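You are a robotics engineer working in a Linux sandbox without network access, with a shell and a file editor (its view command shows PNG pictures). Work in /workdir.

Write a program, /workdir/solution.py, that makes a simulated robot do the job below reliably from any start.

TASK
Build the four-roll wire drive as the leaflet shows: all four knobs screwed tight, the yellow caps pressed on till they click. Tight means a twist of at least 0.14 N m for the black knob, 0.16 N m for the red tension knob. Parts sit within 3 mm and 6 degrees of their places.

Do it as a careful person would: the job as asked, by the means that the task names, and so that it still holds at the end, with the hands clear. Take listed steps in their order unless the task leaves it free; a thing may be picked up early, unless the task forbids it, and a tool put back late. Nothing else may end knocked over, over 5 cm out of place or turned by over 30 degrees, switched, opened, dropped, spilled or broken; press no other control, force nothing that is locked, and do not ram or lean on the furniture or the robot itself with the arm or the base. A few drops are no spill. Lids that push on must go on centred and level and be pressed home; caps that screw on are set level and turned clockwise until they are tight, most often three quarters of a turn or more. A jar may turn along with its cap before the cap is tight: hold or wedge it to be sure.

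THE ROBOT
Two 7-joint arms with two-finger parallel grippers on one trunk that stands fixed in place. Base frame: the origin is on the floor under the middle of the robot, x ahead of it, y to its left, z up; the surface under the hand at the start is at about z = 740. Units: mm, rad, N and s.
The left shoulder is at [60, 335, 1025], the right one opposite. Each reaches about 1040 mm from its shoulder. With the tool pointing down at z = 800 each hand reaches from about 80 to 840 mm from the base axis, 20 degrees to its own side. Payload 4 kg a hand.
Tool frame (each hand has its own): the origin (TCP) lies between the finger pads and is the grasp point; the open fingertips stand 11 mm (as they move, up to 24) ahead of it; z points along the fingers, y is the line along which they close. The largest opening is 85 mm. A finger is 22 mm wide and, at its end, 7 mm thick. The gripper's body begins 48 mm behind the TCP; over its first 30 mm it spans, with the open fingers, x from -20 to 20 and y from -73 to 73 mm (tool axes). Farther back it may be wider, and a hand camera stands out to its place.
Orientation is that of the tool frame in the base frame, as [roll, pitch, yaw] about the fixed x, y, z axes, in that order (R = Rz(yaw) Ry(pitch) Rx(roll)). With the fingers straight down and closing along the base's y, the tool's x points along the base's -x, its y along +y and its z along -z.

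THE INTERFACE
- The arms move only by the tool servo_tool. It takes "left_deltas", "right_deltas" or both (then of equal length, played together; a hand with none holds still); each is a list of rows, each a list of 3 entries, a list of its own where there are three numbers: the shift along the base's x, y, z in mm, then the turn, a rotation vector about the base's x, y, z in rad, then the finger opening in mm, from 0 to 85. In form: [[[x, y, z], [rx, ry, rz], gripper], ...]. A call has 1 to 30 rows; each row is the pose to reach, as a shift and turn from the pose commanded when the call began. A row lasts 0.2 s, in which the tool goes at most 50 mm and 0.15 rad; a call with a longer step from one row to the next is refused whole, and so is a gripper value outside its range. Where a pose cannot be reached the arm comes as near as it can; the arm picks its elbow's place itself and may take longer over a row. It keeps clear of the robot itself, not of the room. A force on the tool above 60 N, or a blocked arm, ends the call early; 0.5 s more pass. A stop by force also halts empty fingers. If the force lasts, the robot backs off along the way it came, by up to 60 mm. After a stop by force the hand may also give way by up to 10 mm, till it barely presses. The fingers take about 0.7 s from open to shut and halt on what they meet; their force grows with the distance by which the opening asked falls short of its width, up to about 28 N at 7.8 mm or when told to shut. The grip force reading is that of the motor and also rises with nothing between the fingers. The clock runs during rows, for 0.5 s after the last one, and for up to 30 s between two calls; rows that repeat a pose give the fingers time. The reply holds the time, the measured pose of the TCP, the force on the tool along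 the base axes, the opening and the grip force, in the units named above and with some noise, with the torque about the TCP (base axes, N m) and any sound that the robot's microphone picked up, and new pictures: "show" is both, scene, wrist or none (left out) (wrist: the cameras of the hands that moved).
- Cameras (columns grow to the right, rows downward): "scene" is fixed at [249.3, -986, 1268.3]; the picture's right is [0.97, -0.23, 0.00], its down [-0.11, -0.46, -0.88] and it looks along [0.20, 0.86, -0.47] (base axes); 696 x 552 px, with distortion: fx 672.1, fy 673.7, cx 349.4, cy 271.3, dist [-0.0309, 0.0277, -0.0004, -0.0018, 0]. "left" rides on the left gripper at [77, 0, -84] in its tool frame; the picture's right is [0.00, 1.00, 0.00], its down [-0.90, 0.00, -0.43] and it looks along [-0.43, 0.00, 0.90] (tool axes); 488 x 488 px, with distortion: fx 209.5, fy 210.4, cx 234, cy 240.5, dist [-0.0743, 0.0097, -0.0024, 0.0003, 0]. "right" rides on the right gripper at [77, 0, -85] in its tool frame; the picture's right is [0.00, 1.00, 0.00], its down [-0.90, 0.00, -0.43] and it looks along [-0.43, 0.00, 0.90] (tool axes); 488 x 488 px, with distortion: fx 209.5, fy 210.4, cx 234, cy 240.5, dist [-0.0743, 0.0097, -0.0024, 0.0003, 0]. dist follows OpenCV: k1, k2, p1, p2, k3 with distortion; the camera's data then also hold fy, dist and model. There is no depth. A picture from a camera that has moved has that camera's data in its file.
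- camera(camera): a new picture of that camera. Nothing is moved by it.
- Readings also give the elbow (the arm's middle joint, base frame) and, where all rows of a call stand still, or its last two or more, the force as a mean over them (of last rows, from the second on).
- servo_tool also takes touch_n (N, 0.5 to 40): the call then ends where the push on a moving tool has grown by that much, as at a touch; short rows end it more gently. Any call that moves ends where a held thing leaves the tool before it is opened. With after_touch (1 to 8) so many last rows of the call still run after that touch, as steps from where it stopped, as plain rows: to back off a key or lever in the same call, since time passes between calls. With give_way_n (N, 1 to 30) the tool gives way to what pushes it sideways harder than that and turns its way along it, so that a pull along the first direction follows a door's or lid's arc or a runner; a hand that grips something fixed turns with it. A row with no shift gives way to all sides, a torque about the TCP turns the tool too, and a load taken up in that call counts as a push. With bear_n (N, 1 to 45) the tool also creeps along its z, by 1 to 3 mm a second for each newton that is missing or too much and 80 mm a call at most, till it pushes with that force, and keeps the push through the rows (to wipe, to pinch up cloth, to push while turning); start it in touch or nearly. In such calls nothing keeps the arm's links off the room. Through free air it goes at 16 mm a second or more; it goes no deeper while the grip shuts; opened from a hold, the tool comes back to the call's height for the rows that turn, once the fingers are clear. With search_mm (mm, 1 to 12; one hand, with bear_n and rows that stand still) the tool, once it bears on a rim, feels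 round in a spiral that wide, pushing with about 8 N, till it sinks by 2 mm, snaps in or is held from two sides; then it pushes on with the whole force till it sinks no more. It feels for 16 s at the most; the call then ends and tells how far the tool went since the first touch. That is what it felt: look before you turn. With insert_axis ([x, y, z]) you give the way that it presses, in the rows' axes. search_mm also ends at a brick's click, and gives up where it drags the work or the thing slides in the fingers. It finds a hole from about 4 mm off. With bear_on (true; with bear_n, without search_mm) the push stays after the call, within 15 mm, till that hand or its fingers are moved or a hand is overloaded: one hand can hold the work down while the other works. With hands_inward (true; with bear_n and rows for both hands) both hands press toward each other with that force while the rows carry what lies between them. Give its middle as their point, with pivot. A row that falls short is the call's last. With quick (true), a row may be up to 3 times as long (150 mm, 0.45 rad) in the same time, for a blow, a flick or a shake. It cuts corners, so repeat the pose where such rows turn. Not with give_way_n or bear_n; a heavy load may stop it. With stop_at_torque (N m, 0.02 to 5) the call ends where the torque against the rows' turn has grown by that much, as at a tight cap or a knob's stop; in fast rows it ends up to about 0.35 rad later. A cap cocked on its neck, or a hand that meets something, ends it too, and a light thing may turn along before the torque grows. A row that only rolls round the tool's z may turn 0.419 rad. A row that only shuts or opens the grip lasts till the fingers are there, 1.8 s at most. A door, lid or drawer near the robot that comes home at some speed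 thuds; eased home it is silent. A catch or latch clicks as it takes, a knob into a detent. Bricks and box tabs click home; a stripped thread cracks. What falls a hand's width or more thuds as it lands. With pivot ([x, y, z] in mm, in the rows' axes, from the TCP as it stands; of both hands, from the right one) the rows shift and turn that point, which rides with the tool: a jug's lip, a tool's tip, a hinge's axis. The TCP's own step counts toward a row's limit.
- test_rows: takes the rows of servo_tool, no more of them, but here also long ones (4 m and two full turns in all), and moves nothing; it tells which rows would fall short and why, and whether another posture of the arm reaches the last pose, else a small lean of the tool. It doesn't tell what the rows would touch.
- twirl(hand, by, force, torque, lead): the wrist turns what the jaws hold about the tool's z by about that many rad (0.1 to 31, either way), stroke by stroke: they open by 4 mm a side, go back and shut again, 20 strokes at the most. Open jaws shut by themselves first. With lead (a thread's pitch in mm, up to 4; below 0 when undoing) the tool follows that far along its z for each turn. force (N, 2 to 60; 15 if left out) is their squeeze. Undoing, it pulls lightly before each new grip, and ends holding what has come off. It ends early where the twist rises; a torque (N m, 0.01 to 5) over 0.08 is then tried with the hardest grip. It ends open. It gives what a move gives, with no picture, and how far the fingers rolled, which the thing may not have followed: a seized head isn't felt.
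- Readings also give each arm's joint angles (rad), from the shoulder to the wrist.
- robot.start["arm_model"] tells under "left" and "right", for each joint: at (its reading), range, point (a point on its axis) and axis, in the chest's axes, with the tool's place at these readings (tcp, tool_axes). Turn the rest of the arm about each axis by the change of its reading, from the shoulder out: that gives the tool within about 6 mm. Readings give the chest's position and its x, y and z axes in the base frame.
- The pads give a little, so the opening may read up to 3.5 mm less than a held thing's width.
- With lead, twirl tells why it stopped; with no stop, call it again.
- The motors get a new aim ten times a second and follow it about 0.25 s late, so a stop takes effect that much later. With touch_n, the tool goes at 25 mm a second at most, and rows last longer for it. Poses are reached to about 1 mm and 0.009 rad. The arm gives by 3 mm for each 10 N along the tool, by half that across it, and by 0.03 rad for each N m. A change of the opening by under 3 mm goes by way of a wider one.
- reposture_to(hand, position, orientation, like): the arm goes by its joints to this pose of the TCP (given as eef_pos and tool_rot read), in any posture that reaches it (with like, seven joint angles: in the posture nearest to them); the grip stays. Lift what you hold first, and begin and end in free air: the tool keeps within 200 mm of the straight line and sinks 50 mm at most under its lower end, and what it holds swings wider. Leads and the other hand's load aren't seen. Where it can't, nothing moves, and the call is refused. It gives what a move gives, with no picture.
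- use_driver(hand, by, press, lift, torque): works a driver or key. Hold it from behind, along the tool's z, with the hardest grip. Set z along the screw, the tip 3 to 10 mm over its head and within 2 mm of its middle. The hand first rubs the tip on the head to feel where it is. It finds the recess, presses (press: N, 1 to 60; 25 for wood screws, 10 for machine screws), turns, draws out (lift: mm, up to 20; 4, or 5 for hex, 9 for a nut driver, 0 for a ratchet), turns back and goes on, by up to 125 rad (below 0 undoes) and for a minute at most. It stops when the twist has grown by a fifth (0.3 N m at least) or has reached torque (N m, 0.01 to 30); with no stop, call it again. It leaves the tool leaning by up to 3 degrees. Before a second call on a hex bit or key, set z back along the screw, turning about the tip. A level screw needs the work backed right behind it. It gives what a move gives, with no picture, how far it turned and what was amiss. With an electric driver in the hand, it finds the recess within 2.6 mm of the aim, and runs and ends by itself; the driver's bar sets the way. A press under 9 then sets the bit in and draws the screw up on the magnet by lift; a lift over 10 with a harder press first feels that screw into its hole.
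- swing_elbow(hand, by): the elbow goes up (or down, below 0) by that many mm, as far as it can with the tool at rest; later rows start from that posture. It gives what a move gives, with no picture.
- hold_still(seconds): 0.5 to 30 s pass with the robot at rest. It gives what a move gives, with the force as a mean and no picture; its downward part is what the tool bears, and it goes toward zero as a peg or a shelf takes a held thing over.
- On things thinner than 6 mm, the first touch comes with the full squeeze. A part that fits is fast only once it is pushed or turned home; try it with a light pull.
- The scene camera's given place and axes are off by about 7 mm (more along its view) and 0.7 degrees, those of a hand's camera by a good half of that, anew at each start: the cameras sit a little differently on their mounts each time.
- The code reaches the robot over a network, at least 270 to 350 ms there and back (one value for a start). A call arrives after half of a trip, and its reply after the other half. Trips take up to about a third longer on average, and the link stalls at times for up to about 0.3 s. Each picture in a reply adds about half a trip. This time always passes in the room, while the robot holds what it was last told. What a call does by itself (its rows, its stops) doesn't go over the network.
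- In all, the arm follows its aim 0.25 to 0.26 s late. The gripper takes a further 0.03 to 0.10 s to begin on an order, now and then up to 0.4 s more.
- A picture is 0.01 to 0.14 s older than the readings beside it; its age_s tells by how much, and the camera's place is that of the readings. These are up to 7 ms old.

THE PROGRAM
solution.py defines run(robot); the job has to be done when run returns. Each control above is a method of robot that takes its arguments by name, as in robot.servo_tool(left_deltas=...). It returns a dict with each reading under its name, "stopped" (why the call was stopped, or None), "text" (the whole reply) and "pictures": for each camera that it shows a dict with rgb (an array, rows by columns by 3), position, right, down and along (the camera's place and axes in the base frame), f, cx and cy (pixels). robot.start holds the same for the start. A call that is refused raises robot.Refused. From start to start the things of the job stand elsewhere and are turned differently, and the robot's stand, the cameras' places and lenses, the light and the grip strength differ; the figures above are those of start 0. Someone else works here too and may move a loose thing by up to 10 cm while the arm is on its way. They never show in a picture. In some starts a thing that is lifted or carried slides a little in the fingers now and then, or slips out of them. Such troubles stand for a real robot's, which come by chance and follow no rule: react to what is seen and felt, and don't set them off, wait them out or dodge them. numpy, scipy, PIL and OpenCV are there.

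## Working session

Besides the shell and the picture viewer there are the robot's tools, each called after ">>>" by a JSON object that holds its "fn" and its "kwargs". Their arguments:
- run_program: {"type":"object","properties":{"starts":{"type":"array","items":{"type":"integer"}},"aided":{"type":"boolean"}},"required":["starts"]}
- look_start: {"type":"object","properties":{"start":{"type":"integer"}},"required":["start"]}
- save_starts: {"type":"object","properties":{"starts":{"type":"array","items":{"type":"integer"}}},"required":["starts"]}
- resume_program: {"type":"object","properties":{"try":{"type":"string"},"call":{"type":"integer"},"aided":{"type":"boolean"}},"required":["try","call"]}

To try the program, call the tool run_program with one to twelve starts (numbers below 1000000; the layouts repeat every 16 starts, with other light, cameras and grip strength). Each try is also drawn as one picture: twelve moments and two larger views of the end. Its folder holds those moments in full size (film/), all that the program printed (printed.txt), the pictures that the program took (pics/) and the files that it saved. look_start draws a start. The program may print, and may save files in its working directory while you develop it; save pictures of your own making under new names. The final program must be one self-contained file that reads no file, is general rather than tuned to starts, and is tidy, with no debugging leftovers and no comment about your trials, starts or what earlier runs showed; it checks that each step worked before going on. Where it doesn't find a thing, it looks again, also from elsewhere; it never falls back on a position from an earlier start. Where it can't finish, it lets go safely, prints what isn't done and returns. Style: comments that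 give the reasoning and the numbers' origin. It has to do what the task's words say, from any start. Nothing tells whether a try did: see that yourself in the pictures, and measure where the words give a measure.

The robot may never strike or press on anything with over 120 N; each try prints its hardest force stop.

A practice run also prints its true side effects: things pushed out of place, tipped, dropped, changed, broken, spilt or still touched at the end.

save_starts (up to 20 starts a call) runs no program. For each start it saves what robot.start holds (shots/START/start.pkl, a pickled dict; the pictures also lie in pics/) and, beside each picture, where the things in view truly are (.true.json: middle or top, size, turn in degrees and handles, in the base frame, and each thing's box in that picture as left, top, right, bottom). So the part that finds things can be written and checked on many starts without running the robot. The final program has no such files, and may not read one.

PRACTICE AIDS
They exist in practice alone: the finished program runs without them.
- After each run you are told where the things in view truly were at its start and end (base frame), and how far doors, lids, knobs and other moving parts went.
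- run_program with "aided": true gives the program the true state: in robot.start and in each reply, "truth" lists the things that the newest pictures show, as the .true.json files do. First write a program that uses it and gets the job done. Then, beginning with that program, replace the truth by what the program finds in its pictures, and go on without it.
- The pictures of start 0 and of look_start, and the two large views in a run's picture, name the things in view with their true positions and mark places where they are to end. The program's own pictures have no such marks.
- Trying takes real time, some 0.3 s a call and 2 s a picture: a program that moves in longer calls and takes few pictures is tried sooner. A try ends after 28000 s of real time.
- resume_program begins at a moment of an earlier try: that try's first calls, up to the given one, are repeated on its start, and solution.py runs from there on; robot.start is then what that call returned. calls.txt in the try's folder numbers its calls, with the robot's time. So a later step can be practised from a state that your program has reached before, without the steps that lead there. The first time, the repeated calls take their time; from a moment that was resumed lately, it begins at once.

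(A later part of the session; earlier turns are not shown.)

```bash
cd /workdir/dev; cat src/70_plan.py
```

```text
# ----------------------------------------------------------------- planning

HOVER = 50              # over a grip, for the last look: the fingers then clear the tallest part
TURNS = np.arange(24) * np.pi / 12
RIGHTING = np.radians([-60, 30])    # leans a quarter turn apart that keep the camera off the bench
WOUND_UP = 2.45         # the last joint's angle when a knob is set on, so that it can turn far

# Costs count in rows of motion; an easy move takes about 50.
REGRIP = 80             # for setting a part down and gripping it again
RETRY = 100             # for a grip that has been tried
POOR = 200              # from here on, roundabout ways are worth planning,
HOPELESS = 400          # and from here on, moves that only get the part away from where it lies

# Ways to find room for the fingers: cost, spare opening, margin round them, and shift aside.
SQUEEZES = [(0, 12, 6, 0), (10, 10, 2, 0), (20, 10, 2, 4), (20, 10, 2, -4),
            (25, 6, 2, 0), (40, 6, 2, 8), (40, 6, 2, -8)]


@dataclass(order=True)
class Move:
    """A way to grip a part, and where to take it."""
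    cost: float
    hand: Hand = field(compare=False)
    load: Load = field(compare=False)
    grasp: np.ndarray = field(compare=False)    # the tool's pose when it grips
    opening: float = field(compare=False)
    release: np.ndarray = field(compare=False, default=None)    # and when it lets go
    direct: bool = field(compare=False, default=False)          # that is at the seat

    @property
    def hover(self):
        return moved(self.grasp, way_out(self.grasp) * HOVER)

    @property
    def target(self):
        """The part's pose when it is let go."""
        return self.release @ inverse(self.load.grip)

    def repeats(self, other):
        return self.hand is other.hand and all(apart(self.grasp, other.grasp) < (10, 0.4))


def grip_on(handle, heading, lean):
    """The tool's pose in a part's frame, leaned about the line along which the pads close."""
    rot = turn(EZ * heading) @ tool_axes(0, EY * lean)
    tip = EZ * np.mean(handle.band) + rot[:, 2] * np.ptp(handle.band) / 2
    tip[2] = max(tip[2], handle.floor + 2 + PAD_WIDTH / 2 * abs(np.sin(lean)))
    return handle.frame @ pose_of(tip - rot[:, 2] * fingertip(handle.width), rot)


def overlap(handle, grip):
    """Along how many mm the pads touch a handle."""
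    x, _, z = apply(inverse(grip) @ handle.frame, np.outer(np.arange(*handle.band, 0.5), EZ)).T
    return 0.5 * np.sum((np.abs(x) < PAD_WIDTH / 2) & (z < fingertip(handle.width)))


class Planner:
    """Finds grips, places and ways among what stands on the bench, one part aside."""

    def __init__(self, bench, aside=None):
        self.bench, self.widened = bench, {}
        self.heights = bench.heights(set(bench.loose + bench.fitted) - {aside})

    def lift(self, pose, points, margin):
        """How far points at a pose must rise to clear all that is within margin of them."""
        if margin not in self.widened:
            shape = cv2.getStructuringElement(cv2.MORPH_ELLIPSE, (2 * margin // CELL + 1,) * 2)
            self.widened[margin] = cv2.dilate(np.float32(self.heights), shape)
        local = apply(self.bench.to_map @ pose, points)
        return (self.widened[margin][cells(local)] - local[:, 2]).max()

    def route(self, hand, goal):
        """Poses that go straight up, over everything and straight down to the goal."""
        points = hand_points(round(max(hand.opening, hand.gap)))
        if hand.load:
            points = np.vstack([points, apply(inverse(hand.load.grip), hand.load.part.kind.points)])
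        ends = hand.span(hand.aim, goal)
        way = np.linspace(*ends, 40)
        # A part may have been moved since it was seen, so allow for the tallest anywhere.
        floor = self.bench.plate[2, 3] - BOARD_DROP + HOVER
        for stop in way:
            pose = pose_at(stop)
            wrist = apply(pose, -WRIST * EZ) - hand.shoulder    # the elbow folds to 275 mm at most
            folded = np.sqrt(280 ** 2 - norm(wrist[:2]) ** 2) - wrist[2] if norm(wrist) < 280 else 0
            stop[2] += max(0, folded, self.lift(pose, points, 20) + 12,
                           floor - apply(pose, points)[:, 2].min())
        for _ in range(500):    # like a string pulled taut over the obstacles
            way[1:-1, 2] = np.maximum(way[1:-1, 2], (way[:-2, 2] + way[2:, 2]) / 2)
        rise, fall = (paced(leg, 35) if abs(leg[1][2] - leg[0][2]) > 8 else [pose_at(leg[1])]
                      for leg in ([ends[0], way[0]], [way[-1], ends[1]]))
        return rise + paced(way) + fall

    def room(self, pose, handle, tool):
        """The best way to make room for the fingers near a tool pose: (cost, grasp, opening).

        They may open less, pass closer, stand to one side or stay higher up.
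        """
        best, out = (np.inf, tool, 0), way_out(tool)
        for cost, spare, margin, aside in SQUEEZES:
            opening = round(handle.width + spare)
            points = np.vstack([hand_points(opening), hand_points(round(handle.width))])
            grasp = tool @ pose_of(EX * aside)
            lift = 2 + max(self.lift(moved(grasp, out * way), points, margin)
                           for way in (0, HOVER / 2, HOVER))
            grasp = moved(grasp, out * max(lift, 0) / out[2])
            touching = overlap(handle, inverse(pose) @ grasp)
            if touching >= 4:
                best = min(best, (cost + 300 / touching, grasp, opening), key=first)
            if lift <= 0:
                break
        return best

    def grips(self, part, handles, hands, leans):
        """The moves, as yet without a place to go, that grip a part where it lies."""
        kind, poses, found = part.kind, [part.pose], []
        if kind.two_sided and tilt_of(part.pose) > 1 and handles is kind.handles:
            poses.append(part.pose @ pose_of(2 * kind.middle, turn(EY * np.pi)))
        for pose, handle, lean in itertools.product(poses, handles, leans):
            x, y, _ = pose[:3, :3].T @ (EZ if 0.05 < tilt_of(pose) < np.pi - 0.05 else EX)
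            for heading in handle.headings or np.arctan2(y, x) + TURNS:
                tool = pose @ grip_on(handle, heading, lean)
                slant = 0.7 if handle.headings else 0.2     # of the closing line, at most
                if tool[2, 2] > -0.45 or lean and abs(tool[2, 1]) > slant:
                    continue
                risk, grasp, opening = self.room(pose, handle, tool)
                # A part turns in a pinch till it lies flat, the more so the wider that is.
                risk += 25 * kind.handles.index(handle) if handle in kind.handles else handle.width
                for hand in hands:
                    cost = risk + 20 * (hand.strain(grasp) + 1 + grasp[2, 2])
                    if cost < np.inf:
                        cost += rows_between(hand, hand.aim, grasp)
                        load = Load(part, handle, inverse(pose) @ grasp)
                        found.append(Move(cost, hand, load, grasp, opening))
        return sorted(found)

    def direct(self, grips, seat):
        """The moves that take a part straight to its seat."""
        for move in grips:
            hand, kind, grip = move.hand, move.load.part.kind, move.load.grip
            x, y, _ = seat[:3, 3] - hand.shoulder
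            wound_up = np.arctan2(y, x) + WOUND_UP - yaw_of(seat)
            for heading in kind.headings or (wound_up,):
                spin = heading + yaw_of(self.bench.plate) - yaw_of(seat @ grip)
                if kind.period:
                    if abs(wrap(spin, kind.period)) > 0.15:
                        continue
                    spin -= wrap(spin, kind.period)
                release = moved(seat, rot=turn(EZ * spin)) @ grip
                cost = 20 * hand.strain(moved(release, EZ * HOVER)) + 20 * hand.strain(release)
                if cost < np.inf:
                    cost += move.cost + rows_between(hand, move.grasp, release)
                    yield replace(move, cost=cost, release=release, direct=True)

    def spots(self, kind, near):
        """Free places on the board for a part, nearest first."""
        free = ndimage.distance_transform_edt(self.heights == -BOARD_DROP) * CELL
        needed = np.linalg.norm(kind.points - kind.middle, axis=1).max() + 8
        places, free = GRID[::15, ::15].reshape(-1, 2), free[::15, ::15].ravel()
        places = apply(self.bench.frame, np.c_[places, np.full(len(places), -BOARD_DROP)])
        costs = np.linalg.norm(places - near, axis=1) - 8 * np.minimum(free - needed, 30)
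        return [places[i] for i in np.argsort(costs) if free[i] >= needed]

    def releases(self, move, spot, *tilts):
        """The moves that set a gripped part down on a spot, tilted in one of these ways."""
        hand, kind, grip = move.hand, move.load.part.kind, move.load.grip
        found = []
        for tilt, yaw in itertools.product(tilts, TURNS[::2]):
            rot = turn(EZ * yaw) @ tilt
            foot = EZ * (kind.points @ rot[2]).min() + rot @ kind.middle * (1, 1, 0)
            release = pose_of(spot - foot, rot) @ grip
            strain = hand.strain(release) if release[2, 2] < -0.35 else np.inf
            if strain < np.inf:
                fall = max(0, self.lift(release, hand_points(move.opening), 8) + 1)
                if fall < (2 if rot[2, 2] > 0.9 else 6):    # what is laid down cannot topple
                    cost = move.cost + rows_between(hand, move.grasp, release)
                    cost += 20 * (strain + 1 + release[2, 2])
                    found.append(replace(move, cost=cost, release=moved(release, EZ * fall)))
        return sorted(found)

    def standings(self, grips, spots):
        """The moves that stand a part upright on a spot."""
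        from_above = [move for move in grips if move.load.grip[2, 2] < -0.35][:8]
        for spot, move in itertools.product(spots, from_above):
            yield from self.releases(move, spot, np.eye(3))[:1]

    def layings(self, grips, spots, stands, hands):
        """The moves that lay a part on a spot so that the next one can set it up on a stand."""
        slanted = [move for move in grips if abs(move.load.grip[2, 2]) < 0.9][:40]
        for spot, move in itertools.product(spots, slanted):
            kind, tilt = move.load.part.kind, turn(move.load.grip[:3, 1] * QUARTER)
            for found in self.releases(move, spot, tilt, tilt.T):
                laid = Part(kind, grounded(kind, found.target, spot[2]))
                onward = self.standings(self.grips(laid, kind.handles, hands, RIGHTING), stands)
                for standing in itertools.islice(onward, 1):
                    yield replace(found, cost=found.cost + standing.cost + REGRIP)

    def fetchings(self, grips, spots):
        """The moves that only take a part into the open, tilted as it is."""
        for spot, move in itertools.product(spots, grips[:8]):
            for found in self.releases(move, spot, move.load.part.pose[:3, :3])[:1]:
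                yield replace(found, cost=found.cost + HOPELESS)

    def refuge(self, hand):
        """A pose in the open for a held part, else the one in which it lay."""
        part, move = hand.load.part, Move(0, hand, hand.load, hand.aim, round(hand.gap) + 8)
        spots = self.spots(part.kind, part.middle)
        options = itertools.chain(self.standings([move], spots), self.fetchings([move], spots))
        return next((option.target for option in options), part.pose)

    def plan(self, part, seat, hands, failed):
        """The next move for a part: to its seat, else upright to a spot from which that works.

        A part that stands on its head is laid on its side first, since the hand cannot
        lean by much more than 60 degrees over the bench. One that has fallen into
        a corner is fetched out with a pinch. None if it cannot be gripped at all.
        """
        def untried(handles, leans):
            return sorted(replace(move, cost=move.cost + RETRY * sum(map(move.repeats, failed)))
                          for move in self.grips(part, handles, hands, leans))

        def serves(spot):
            return any(max(hand.strain(pose_of(place + EZ * 60, tool_axes(0)))
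                           for place in (spot - EZ * 40, seat[:3, 3])) < 0.8 for hand in hands)

        kind = part.kind
        best = min(self.direct(untried(kind.handles, TURNS[:1]), seat), default=None)
        if best and best.cost < POOR:
            return best
        grips = untried(kind.handles, TURNS)
        spots = self.spots(kind, (part.middle + seat[:3, 3]) / 2)
        stands = list(filter(serves, spots))
        options = [replace(best, cost=best.cost - REGRIP)] if best else []
        options += itertools.islice(self.standings(grips, stands), 16)
        if not options or min(options).cost > POOR:
            options += itertools.islice(self.layings(grips, spots, stands[::8], hands), 16)
        if not options or min(options).cost > HOPELESS:
            options += itertools.islice(self.fetchings(untried(part.pinches(), TURNS), spots), 24)
        return min(options, default=None)

    def sweep(self, part, hands):
        """Which hand's closed fingers can push a part into the open, and from where to where.

        Chance decides between near equals, so that a way that fails is not taken for ever.
        """
        points, found = apply(part.pose, part.kind.points), []
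        ways = np.c_[circle(12), np.zeros(12)]
        for way, heading, lean in itertools.product(ways, ACROSS + ALONG, (0, -0.35, 0.35)):
            rot = turn(EZ * heading) @ tool_axes(0, EY * lean)
            tip = part.middle - 25 * rot[:, 2] * (1, 1, 0)      # leaning fingers keep to that side
            tool = pose_of(tip - rot[:, 2] * fingertip(0), rot)
            behind = ((points - part.middle) @ way).min() - PAD_WIDTH
            poses = [moved(tool, way * (behind + step)) for step in np.linspace(0, 45, 10)]
            lift = 2 + max(self.lift(pose, hand_points(0), 2) for pose in poses)
            if part.middle[2] + lift < points[:, 2].max() - 3:
                climb = self.lift(pose_of(way * 30), points, 2)
                cost = lift + climb + 40 * abs(lean) + DICE.normal(0, 4)
                start, end = moved(poses[0], EZ * lift), moved(poses[-1], EZ * lift)
                found += [(cost + 20 * hand.strain(start), hand, start, end) for hand in hands]
        cost, *push = min(found, key=first, default=(np.inf,))
        if cost == np.inf:
            raise Setback("there is no room for the fingers round it")
        return push


def rows_between(hand, start, end):
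    change = np.abs(np.diff(hand.span(start, end), axis=0))[0]
    return max(norm(change[:3]) / ROW_SHIFT, (norm(change[3:6]) + change[6]) / ROW_TURN)
```

```bash
cd /workdir/dev; cat src/80_job.py; cat hook.py
```

```text
# ------------------------------------------------------------------ the job

# Where the left camera looks from, counted from the plate's middle: place, heading and lean.
# The right one mirrors it. Slanted views from several sides fix the cameras' mounts.
PLUMB = (0, 0, 0)
CLOSE_UPS = [((-120, 190, 200), -2.6, (0, -0.35, 0)), ((0, 130, 190), -1.57, (-0.5, 0, 0))]
SURVEY = [((x, y, 260), 0, PLUMB) for x, y in ((-120, 150), (120, 150), (120, 380), (-120, 380))]
TURNED_SURVEY = [((x, y, 260), 1.2, PLUMB)
                 for x, y in ((-150, 480), (90, 480), (90, 230), (-150, 230))]
AHEAD = (450, 0, 900)       # the middle of what the hands reach, well over the bench
PARKED = (260, 600, 1000)   # the left hand's place while the right one works
AT_EASE = [-0.94, 0.12, 0, 1.89, 0, 1.13, 0.94]     # either arm's joints there, by the arm model
MAX_TRIES = 12              # for one part; turning it over and passing it across take up to three

PITCH = 1                   # of the knobs' M6 threads,
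THREAD = 6                  # which take hold this far over the seat
FIRST_STROKE = 4.0          # rad, the most that one call can turn about an axis beside the TCP
FLAT = np.pi / 3            # from one side of the black knob to the next
MAX_STROKES = 14            # twice as many as the thread is long


class Builder:
    """Carries out the steps and checks each."""

    def __init__(self, robot):
        self.hands = [Hand(robot, name) for name in ("left", "right")]
        self.bench = self.finder = None
        self.shifts = itertools.cycle(40 * np.c_[circle(5), np.zeros(5)] + 30 * EX)

    def tour(self, middle, stops):
        """The views of both hands from a list of stops."""
        views = []
        for hand in self.hands:
            self.untwist(hand)
        for eye, heading, lean in stops:
            paths = {}
            for hand in self.hands:
                mirror = np.array([1, hand.side, 1])
                rot = tool_axes(hand.side * heading, hand.side * mirror * lean)
                goal = pose_of(middle + mirror * eye - rot @ CAMERA[:3, 3], rot)
                hand.opening = WIDE_OPEN
                paths[hand] = self.route(hand, goal)
            check(play(paths, show="wrist"))
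            views += [hand.view for hand in self.hands]
        return views

    def route(self, hand, goal):
        """A hand's path to a goal, with a last row to settle. It stays high till there is a map."""
        path = Planner(self.bench).route(hand, goal) if self.bench else hand.line(hand.aim, goal)
        return path + [goal]

    def find_work(self):
        """Finds the plate, calibrates both cameras on it and finds the parts."""
        first_views = [hand.view for hand in self.hands]
        plate = find_plate(first_views)
        if plate is None:
            plate = find_plate(self.tour(AHEAD, SURVEY))
        if plate is None:
            raise Setback("the base plate is not in sight")
        views = self.tour(plate[:3, 3], CLOSE_UPS + SURVEY)
        self.bench = Bench(calibrate(self.hands, plate, first_views + views), views)
        self.finder = Finder(self.bench)
        self.finder.take_stock(views)
        note('bench', plate=self.bench.plate, cams=[(h.mount, h.gain, h.palette) for h in self.hands], loose=[(KINDS.index(p.kind), p.pose) for p in self.bench.loose])  # DEV
        log('stock', len(self.bench.loose), [k.name for k in self.bench.missing()])  # DEV

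    def inspect(self, *others):
        """Gives close views of the plate. Notes where it is, and if a part has toppled."""
        bench = self.bench
        views = self.tour(bench.plate[:3, 3], CLOSE_UPS)
        bench.track(views, *others)
        [log('TOPPLED', p.kind.name, DEV.rise, DEV.best.colour, DEV.best.edges, truth_near(p.middle)) for p in bench.fitted if p.kind.topples and not self.finder.seated(p, views)]  # DEV
        bench.fitted = [part for part in bench.fitted
                        if not part.kind.topples or self.finder.seated(part, views)]
        return views

    def search(self, steps):
        """Looks for the parts of these steps on the plate, and over the bench from new places."""
        views, middle = self.inspect(), self.bench.frame[:3, 3] + next(self.shifts)
        kinds = [kind for kind, _ in self.bench.vacant(steps)]
        for stops in (SURVEY, TURNED_SURVEY):
            views += self.tour(middle, stops)
            note('search', kind=KINDS.index(kinds[0]), count=len(views), fitted=len(self.bench.fitted), plate=self.bench.plate, parts=[(KINDS.index(p.kind), p.pose) for p in self.bench.fitted], kinds=[KINDS.index(k) for k in kinds])  # DEV
            self.finder.take_stock(views, dropped=kinds)
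            [log('STRAY', p.kind.name, p.middle.round(1), round(tilt_of(p.pose), 2), round(p.merit), truth_near(p.middle)) for p in self.bench.loose if p.stray]  # DEV
            log('stock', len(self.bench.loose + self.bench.fitted), [k.name for k in self.bench.missing()])  # DEV
            if not self.bench.missing():
                break

    def parking(self, hand):
        """A hand's path to its place at the side; none if it is there."""
        goal = pose_of(np.multiply(PARKED, (1, hand.side, 1)), tool_axes(0))
        return self.route(hand, goal) if apart(goal, hand.aim)[0] > 10 else []

    def untwist(self, hand):
        """Resets the posture of an arm that has wound itself up, in the free air at the side.

        That happens bit by bit when the upper arm passes the vertical, and in the
        end the first joint's stop keeps the hand from reaching across the bench.
        """
        if hand.twist > 1:
            check(hand.follow(self.parking(hand)))
            hand.reposture(AT_EASE)

    def travel(self, hand, goal, **options):
        """Takes a hand to a goal, while the other one gets out of its way."""
        other, = set(self.hands) - {hand}
        away, path = self.parking(other), self.route(hand, goal)
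        head_start = max(len(away) - len(path), 4) if away else 0
        check(play({other: away, hand: [hand.aim] * head_start + path}, **options))
        if any(apart(hand.pose, goal) > (3, 0.03)):
            check(hand.move(goal, **options))
        if any(apart(hand.pose, goal) > (5, 0.05)):
            raise Setback("the arm fell short")

    def plan(self, part, seat, failed):
        """The next move for a part. Where it cannot be gripped, it is gently pushed aside."""
        planner = Planner(self.bench, part)
        move = planner.plan(part, seat, self.hands, failed)
        if move:
            return move
        hand, start, end = planner.sweep(part, self.hands)
        log('SWEEP', start[:3, 3].round(), end[:3, 3].round())  # DEV
        hand.opening = 0
        self.travel(hand, moved(start, EZ * HOVER))
        hand.lower(start, 8, stride=10)
        hand.move(end, 4, touch_n=5)
        raise Setback("there was no room to grip it")

    def approach(self, part, seat, failed):
        """Takes a hand over a part and measures it from there. Gives the move that grips it."""
        move = self.plan(part, seat, failed)
        for _ in range(4):
            hand = move.hand
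            hand.opening = move.opening
            log('plan', hand.name, round(move.cost), move.direct, 'part', part.middle.round(1), round(tilt_of(part.pose), 2), 'to', move.release[:3, 3].round(), np.round(hand.stance(move.grasp), 2), np.round(hand.stance(move.release), 2))  # DEV
            self.untwist(hand)
            failed.append(move)     # until it has worked
            self.travel(hand, move.hover, show="wrist")
            if not self.finder.review(part, hand.view):
                log('review', DEV.best and '%.2f %.2f' % (DEV.best.colour, DEV.best.edges), truth_near(part.middle))  # DEV
                raise Setback("it is no longer where it was seen")
            failed.pop()
            log('seen', part.middle.round(1), round(tilt_of(part.pose), 2), 'score %.2f %.2f' % (DEV.best.colour, DEV.best.edges), truth_near(part.middle))  # DEV
            move = self.plan(part, seat, failed)
            if move.hand is hand and all(apart(move.hover, hand.aim) < (25, 0.6)):
                return move
        raise Setback("the views of it do not agree")

    def grip(self, move):
        """Takes hold of a part from just over it."""
        hand, part, handle = move.hand, move.load.part, move.load.handle
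        hand.opening = move.opening
        if any(apart(move.hover, hand.aim) > (3, 0.05)):
            check(hand.move(move.hover))
        if hand.lower(move.grasp, 12, stride=10) > 3:
            raise Setback("the fingers met something on their way down")
        hand.opening = 0
        check(hand.follow([hand.aim]))
        if handle not in part.kind.handles:     # it may have turned, but no part is under 12 mm
            handle = replace(handle, width=max(hand.gap, 12))
            log('PINCH', move.load.handle.width, hand.gap)  # DEV
        if abs(hand.gap - handle.width) > 3:
            raise Setback("the fingers did not close on it as they should")
        x, _, z = apply(inverse(move.grasp), hand.pose[:3, 3])      # the pads centre it along y
        hand.load = Load(part, handle, move.load.grip @ pose_of((x, 0, z)))
        self.bench.loose.remove(part)
        sidestep = self.bench.sidestep(part)
        if sidestep.any():
            log('SIDESTEP', sidestep.round(1))  # DEV
            check(hand.move(moved(hand.aim, sidestep + 2 * EZ), 10))

    def carry(self, hand, target, height, exact=False):
        """Takes the held part to a height over a pose and sees how it sits in the fingers.

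        Gives the tool's pose at which the part is at that pose.
        """
        load, grip = hand.load, hand.load.grip
        self.travel(hand, moved(target @ grip, EZ * height), show="wrist")
        if not hand.holds():
            raise Setback("it slipped out of the fingers")
        if not hand.measure_grip() and exact:
            raise Setback("it sits askew in the fingers")
        if not load.part.kind.period:       # a round part need not be turned back
            target = target @ pose_of(rot=turn(EZ * yaw_of(grip @ inverse(load.grip))))
        return target @ load.grip

    def set_down(self, hand, target):
        """Puts the held part down at a pose, and sees how it came to lie."""
        hand.lower(self.carry(hand, target, 25), 5)
        part = hand.held
        hand.let_go()
        if self.finder.review(part, hand.view):
            self.bench.loose.append(part)
        log('down', part.middle.round(1), round(tilt_of(part.pose), 2), truth_near(part.middle))  # DEV

    def insert(self, hand, goal, short):
        """Lowers the held part onto its pin or into its socket, to so far short of the goal."""
        entry = hand.load.part.kind.entry
        check(hand.move(at_height(goal, min(goal[2, 3] + entry + 4, hand.aim[2, 3]))))
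        goal = moved(goal, EZ * short)
        for _ in range(3):
            # Aiming 1 mm deeper makes up for the arm's play.
            on_rim = hand.lower(at_height(hand.aim, goal[2, 3] - 1), 7) > 3.5 and hand.holds()
            sank = on_rim and hand.follow([hand.aim] * 3, bear_n=9, search_mm=5)
            left = (hand.pose - goal)[2, 3]
            log('left', left.round(1))  # DEV
            if left < 2.5 or not sank:
                break
        if not hand.holds():
            raise Setback("it slipped out of the fingers")
        if left > max(2.5, 0.8 * entry - short):    # else it is on, and can be pressed home
            raise Setback("it does not go onto its seat")

    def set_on(self, hand, target):
        """Takes the held part to its seat. A cap is pressed on, a knob started on its thread."""
        load, kind = hand.load, hand.load.part.kind
        goal = self.carry(hand, target, kind.entry + 10, exact=True)
        goal = self.bench.track([hand.view], hand.held) @ goal
        hand.clicked = False
        self.insert(hand, goal, THREAD if kind.twist else kind.drop)
        if kind.clicks and not hand.clicked:
            hand.follow([hand.aim] * 5, bear_n=15)      # about the most that the pads pass on
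        if kind.twist:
            knob, hand.load = hand.held, None       # from here on it must not be lifted
            axis = (hand.aim @ inverse(load.grip))[:3, 3]
            stroke = [turned_about(hand.aim, axis, turn(-EZ * angle))
                      for angle in np.linspace(0, FIRST_STROKE, MAX_ROWS)]
            check(hand.follow(stroke, bear_n=6, show="wrist"))
            self.bench.track([hand.view], knob)

    def assemble(self, move, seat):
        """Fits the held part on its seat, lets go, and sees that it is home."""
        bench, hand, load = self.bench, move.hand, move.hand.load
        kind = load.part.kind
        if not load.part.sits_on(bench.plate @ seat):
            self.set_on(hand, move.target)
        part, hand.load = Part(kind, bench.plate @ seat), None
        if kind.twist:
            self.screw(hand, kind, part.pose)
            part.pose[:3, :3] = turn(EZ * yaw_of(hand.pose @ inverse(load.grip)))
        hand.let_go()
        bench.track([hand.view], part)
        note('placed', kind=KINDS.index(kind), pose=part.pose)  # DEV
        self.finder.seated(part, [hand.view]); log('placed rise %.1f' % DEV.rise, '%.2f %.2f' % (DEV.best.colour, DEV.best.edges), truth_near(part.middle))  # DEV
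        if not self.finder.seated(part, [hand.view]) or kind.clicks and not hand.clicked:
            self.press_home(hand, part)
            if not self.finder.seated(part, self.inspect(part)):
                raise Setback("it is not seen on its seat")
        bench.fitted.append(part)

    def press_home(self, hand, part):
        """Presses on a part with the fingertips, and feels whether its top is where it belongs."""
        kind = part.kind
        top = kind.handles[0].band[1]
        hand.opening = 14 if kind.entry > top else 0        # astride a pin that comes through
        tip = apply(part.pose @ kind.handles[-1].frame, EZ * (top + fingertip(hand.opening)))
        goal = pose_of(tip, tool_axes(yaw_of(self.bench.plate)))
        self.travel(hand, moved(goal, EZ * (kind.entry + 10)))
        left = hand.lower(moved(goal, -EZ * 10), 20) - 10   # the arm gives by 7 mm at that push
        log('PRESS', round(left, 1))  # DEV
        hand.move(moved(goal, EZ * HOVER), 25)
        if abs(left) > 2:
            raise Setback("it is not down on its seat")

    def screw(self, hand, kind, seat):
        """Turns a knob that is on its thread clockwise, stroke by stroke, until it is tight."""
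        handle = kind.handles[0]
        centre, height = (seat @ grip_on(handle, 0, 0))[:3, 3], THREAD - 1

        def roll(opening, angle, sink=0, **options):
            hand.opening = opening
            path = [pose_of(centre + EZ * (height - share * sink),
                            tool_axes(yaw_of(hand.aim) + share * angle))
                    for share in np.linspace(0, 1, int(np.ceil(abs(angle) / ROW_ROLL)) + 1)]
            return hand.follow([hand.aim] + path, **options)

        def wind_up(limit):     # by whole flats, so that the pads meet two of them again
            check(roll(handle.width + 8, (limit - hand.roll) // FLAT * FLAT))

        for _ in range(MAX_STROKES):
            wind_up(MAX_ROLL)
            angle = hand.roll + 2.5 * FLAT
            sink = min(height, PITCH * angle / (2 * np.pi))
            # A light grip, about 12 N, cannot harm the thread while a fast stroke comes to a stop.
            stopped = roll(handle.width - 4.5, -angle, sink, stop_at_torque=0.1)
            height -= sink
            if stopped or sink < PITCH / 2:     # a weak grip may slip without a stop
                wind_up(FLAT)
                if self.tighten(hand, kind.twist):
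                    return
        raise Setback("it does not get tight")

    def tighten(self, hand, needed):
        """Turns on in small steps with the hardest grip. True if the twist reached what is needed.

        The twist grows by 0.4 N m a rad, and steeply from 0.24 N m on. It is read
        at rest; one reading is good to 0.025 N m, so several are averaged. With
        a weak grip the pads begin to slip at about 0.21 N m.
        """
        hand.opening, twists = 0, []
        hand.follow([hand.aim])
        for step in range(20):
            angle = 0.05 if max(twists, default=0) < 0.2 else 0.03
            hand.follow([moved(hand.aim, rot=turn(-EZ * angle))])
            twists.append(hand.reading("wrist_torque")[2])
            log('twists', np.round(twists, 2)) if step == 19 or step >= 2 and np.mean(twists[-3:]) > needed + 0.08 or step == 5 and np.mean(twists) < 0.04 else None  # DEV
            if step >= 2 and np.mean(twists[-3:]) > needed + 0.08:
                return True
            if step == 5 and np.mean(twists) < 0.04:    # it still runs free
                return False
        return np.convolve(twists, np.full(5, 0.2)).max() > needed + 0.02

    def free_hands(self):
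        """Brings both hands into free air, empty. What they hold is put down on the board."""
        for hand in self.hands:
            if hand.holds():
                self.set_down(hand, Planner(self.bench).refuge(hand))
            elif hand.load or hand.aim[2, 3] < self.bench.plate[2, 3] + 100:
                hand.let_go()

    def advance(self, steps, failed):
        """Makes the next move for the first of the open steps whose part is in sight."""
        bench = self.bench
        # What has fallen on the plate may be in the way. The left seat comes first.
        parts = sorted(bench.loose, key=lambda part: (part.stray, part.middle[1]), reverse=True)
        tasks = [(part, seat) for kind, seat in bench.vacant(steps)
                 for part in parts if part.kind is kind]
        if not tasks:
            raise Setback("none is in sight")
        part, seat = tasks[0]
        place = bench.plate @ seat
        if part.sits_on(place) and not part.kind.twist:
            part.pose = place
            self.press_home(self.hands[int(place[1, 3] < 0)], part)
            bench.loose.remove(part)
            bench.fitted.append(part)
            return
        move = self.approach(part, place, failed)
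        failed.append(move)     # if it comes up again, it has not helped
        self.grip(move)
        if move.direct or part.sits_on(place):
            self.assemble(move, seat)
        else:
            self.set_down(move.hand, move.target)

    def install(self, steps):
        """Does those of the steps that are open. After a setback it starts from a new survey."""
        failed, upset, tries = [], False, 0
        while vacant := self.bench.vacant(steps):
            kind, tries = vacant[0][0], tries + 1
            if tries > MAX_TRIES:
                raise Setback(f"the {kind.name} could not be fitted")
            log('=====', kind.name, (self.bench.plate @ vacant[0][1])[:3, 3].round(1))  # DEV
            try:
                if upset or kind in self.bench.missing():
                    self.free_hands()
                    self.search(steps)
                self.advance(steps, failed)
                upset = False
            except Setback as setback:
                print(f"{kind.name}: {setback}")
                log('SETBACK', setback)  # DEV
                upset = True

    def build(self):
        """Does the leaflet's steps, and at last looks whether all is still in place."""
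        self.find_work()
        for index in range(len(STEPS)):
            self.install(STEPS[:index + 1])
        views = self.inspect()
        if self.bench.vacant(STEPS):
            self.install(STEPS)
            views = self.inspect()
        note('final')  # DEV
        log('final', [(self.finder.seated(part, views), round(DEV.rise, 1), round(DEV.best.colour, 2), round(DEV.best.edges, 2))[1:] for part in self.bench.fitted])  # DEV
        for part in self.bench.fitted:
            if not self.finder.seated(part, views):
                raise Setback(f"the last look does not show a {part.kind.name} in its place")

    def withdraw(self):
        """Leaves both hands empty and clear of the work."""
        if self.bench:
            self.free_hands()
            for hand in self.hands:
                hand.follow(self.parking(hand))


def run(robot):
    builder, troubles = Builder(robot), []
    for step in (builder.build, builder.withdraw):
        try:
            step()
        except Setback as setback:
            troubles.append(str(setback))
    fitted = [part.kind for part in builder.bench.fitted] if builder.bench else []
    troubles += [f"{len(kind.seats) - fitted.count(kind)} x {kind.name} not fitted"
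                 for kind in KINDS if fitted.count(kind) < len(kind.seats)]
    print(f"Not done: {'; '.join(troubles)}." if troubles else "The wire drive is built.")


# ======================= development harness (not part of the solution)
import pickle as _pk, time as _time, traceback as _tb
_LOG = open('log.txt', 'w')
def log(*a):
    print(*a, file=_LOG, flush=True)
def note(tag, **k):
    _pk.dump(('note', tag, dict(k, pictures={})), PROXY._f); PROXY._f.flush()
def truth_near(p):
    T = [t for t in (PROXY.last.get('truth') or []) if 'centre' in t]
    if not T: return ''
    t = min(T, key=lambda t: norm(np.array(t['centre']) - p))
    if norm(np.array(t['centre']) - p) > 25: return ''
    return 'TRUE %s d=%s tilt %s yaw %s' % (t['name'].split()[-1], (np.array(t['centre']) - p).round(1), t.get('tilt'), t.get('yaw'))
np.set_printoptions(suppress=True, linewidth=200)
class _Proxy:
    def __init__(s, robot):
        s._r = robot; s.start = robot.start; s.Refused = robot.Refused; s._n = 0; s._t0 = _time.time()
        s._f = open('replies.pkl', 'wb'); s._known = set(robot.start); s._save('start', {}, robot.start)
    def _save(s, name, kw, r):
        q = dict(r)
        q['pictures'] = {c: {k: v for k, v in p.items() if k != 'rgb'} | {'png': cv2.imencode('.png', p['rgb'], [cv2.IMWRITE_PNG_COMPRESSION, 1])[1]} for c, p in (r.get('pictures') or {}).items()}
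        _pk.dump((name, kw, q), s._f); s._f.flush()
    def __getattr__(s, name):
        f = getattr(s._r, name)
        def call(**kw):
            try: r = f(**kw)
            except s.Refused as e:
                log('REFUSED', name, e); raise
            if r.get('clock', 0) > globals().get('LIMIT', 1500): raise TimeoutError('dev time limit')
            s._n += 1; s._save(name, kw, r); s.last = r if 'clock' in r else getattr(s, 'last', None)
            opts = {k: (len(v) if k.endswith('deltas') else v) for k, v in kw.items()}
            if 'left_eef_pos' not in r:
                log(' ', s._n, name, opts, r['text'][:300].replace('\n', ' | ')); return r
            extra = [l for l in r['text'].split('\n') if l.split(':')[0] not in s._known and 'allow a turn' not in l and 'mean force' not in l]
            for h in ('left', 'right'):
                if h + '_deltas' in kw or kw.get('hand') == h:
                    o = {k: v for k, v in opts.items() if not k.endswith('deltas') and k != 'hand'}
                    log(' ', s._n, f"{r['clock']}s/{_time.time()-s._t0:.0f}", h[0].upper(), opts.get(h + '_deltas', name), o or '', r[h + '_eef_pos'], 'F', r.get(h + '_mean force', r[h + '_ft_force']), 'Tz', r[h + '_wrist_torque'][2], 'g', r[h + '_finger_gap'], r[h + '_finger_force'], 'j', [round(j, 1) for j in r[h + '_joint angles'][2:]], extra or '', r['stopped'] if r['stopped'] and not any(r['stopped'] in e for e in extra) else '')
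            return r
        return call
_run = run
def run(robot):
    global PROXY
    PROXY = _Proxy(robot)
    try: _run(PROXY)
    except Exception:
        log(_tb.format_exc()); print(_tb.format_exc()[-600:])
    log('cpu', _time.process_time(), 'real', _time.time() - PROXY._t0)
```

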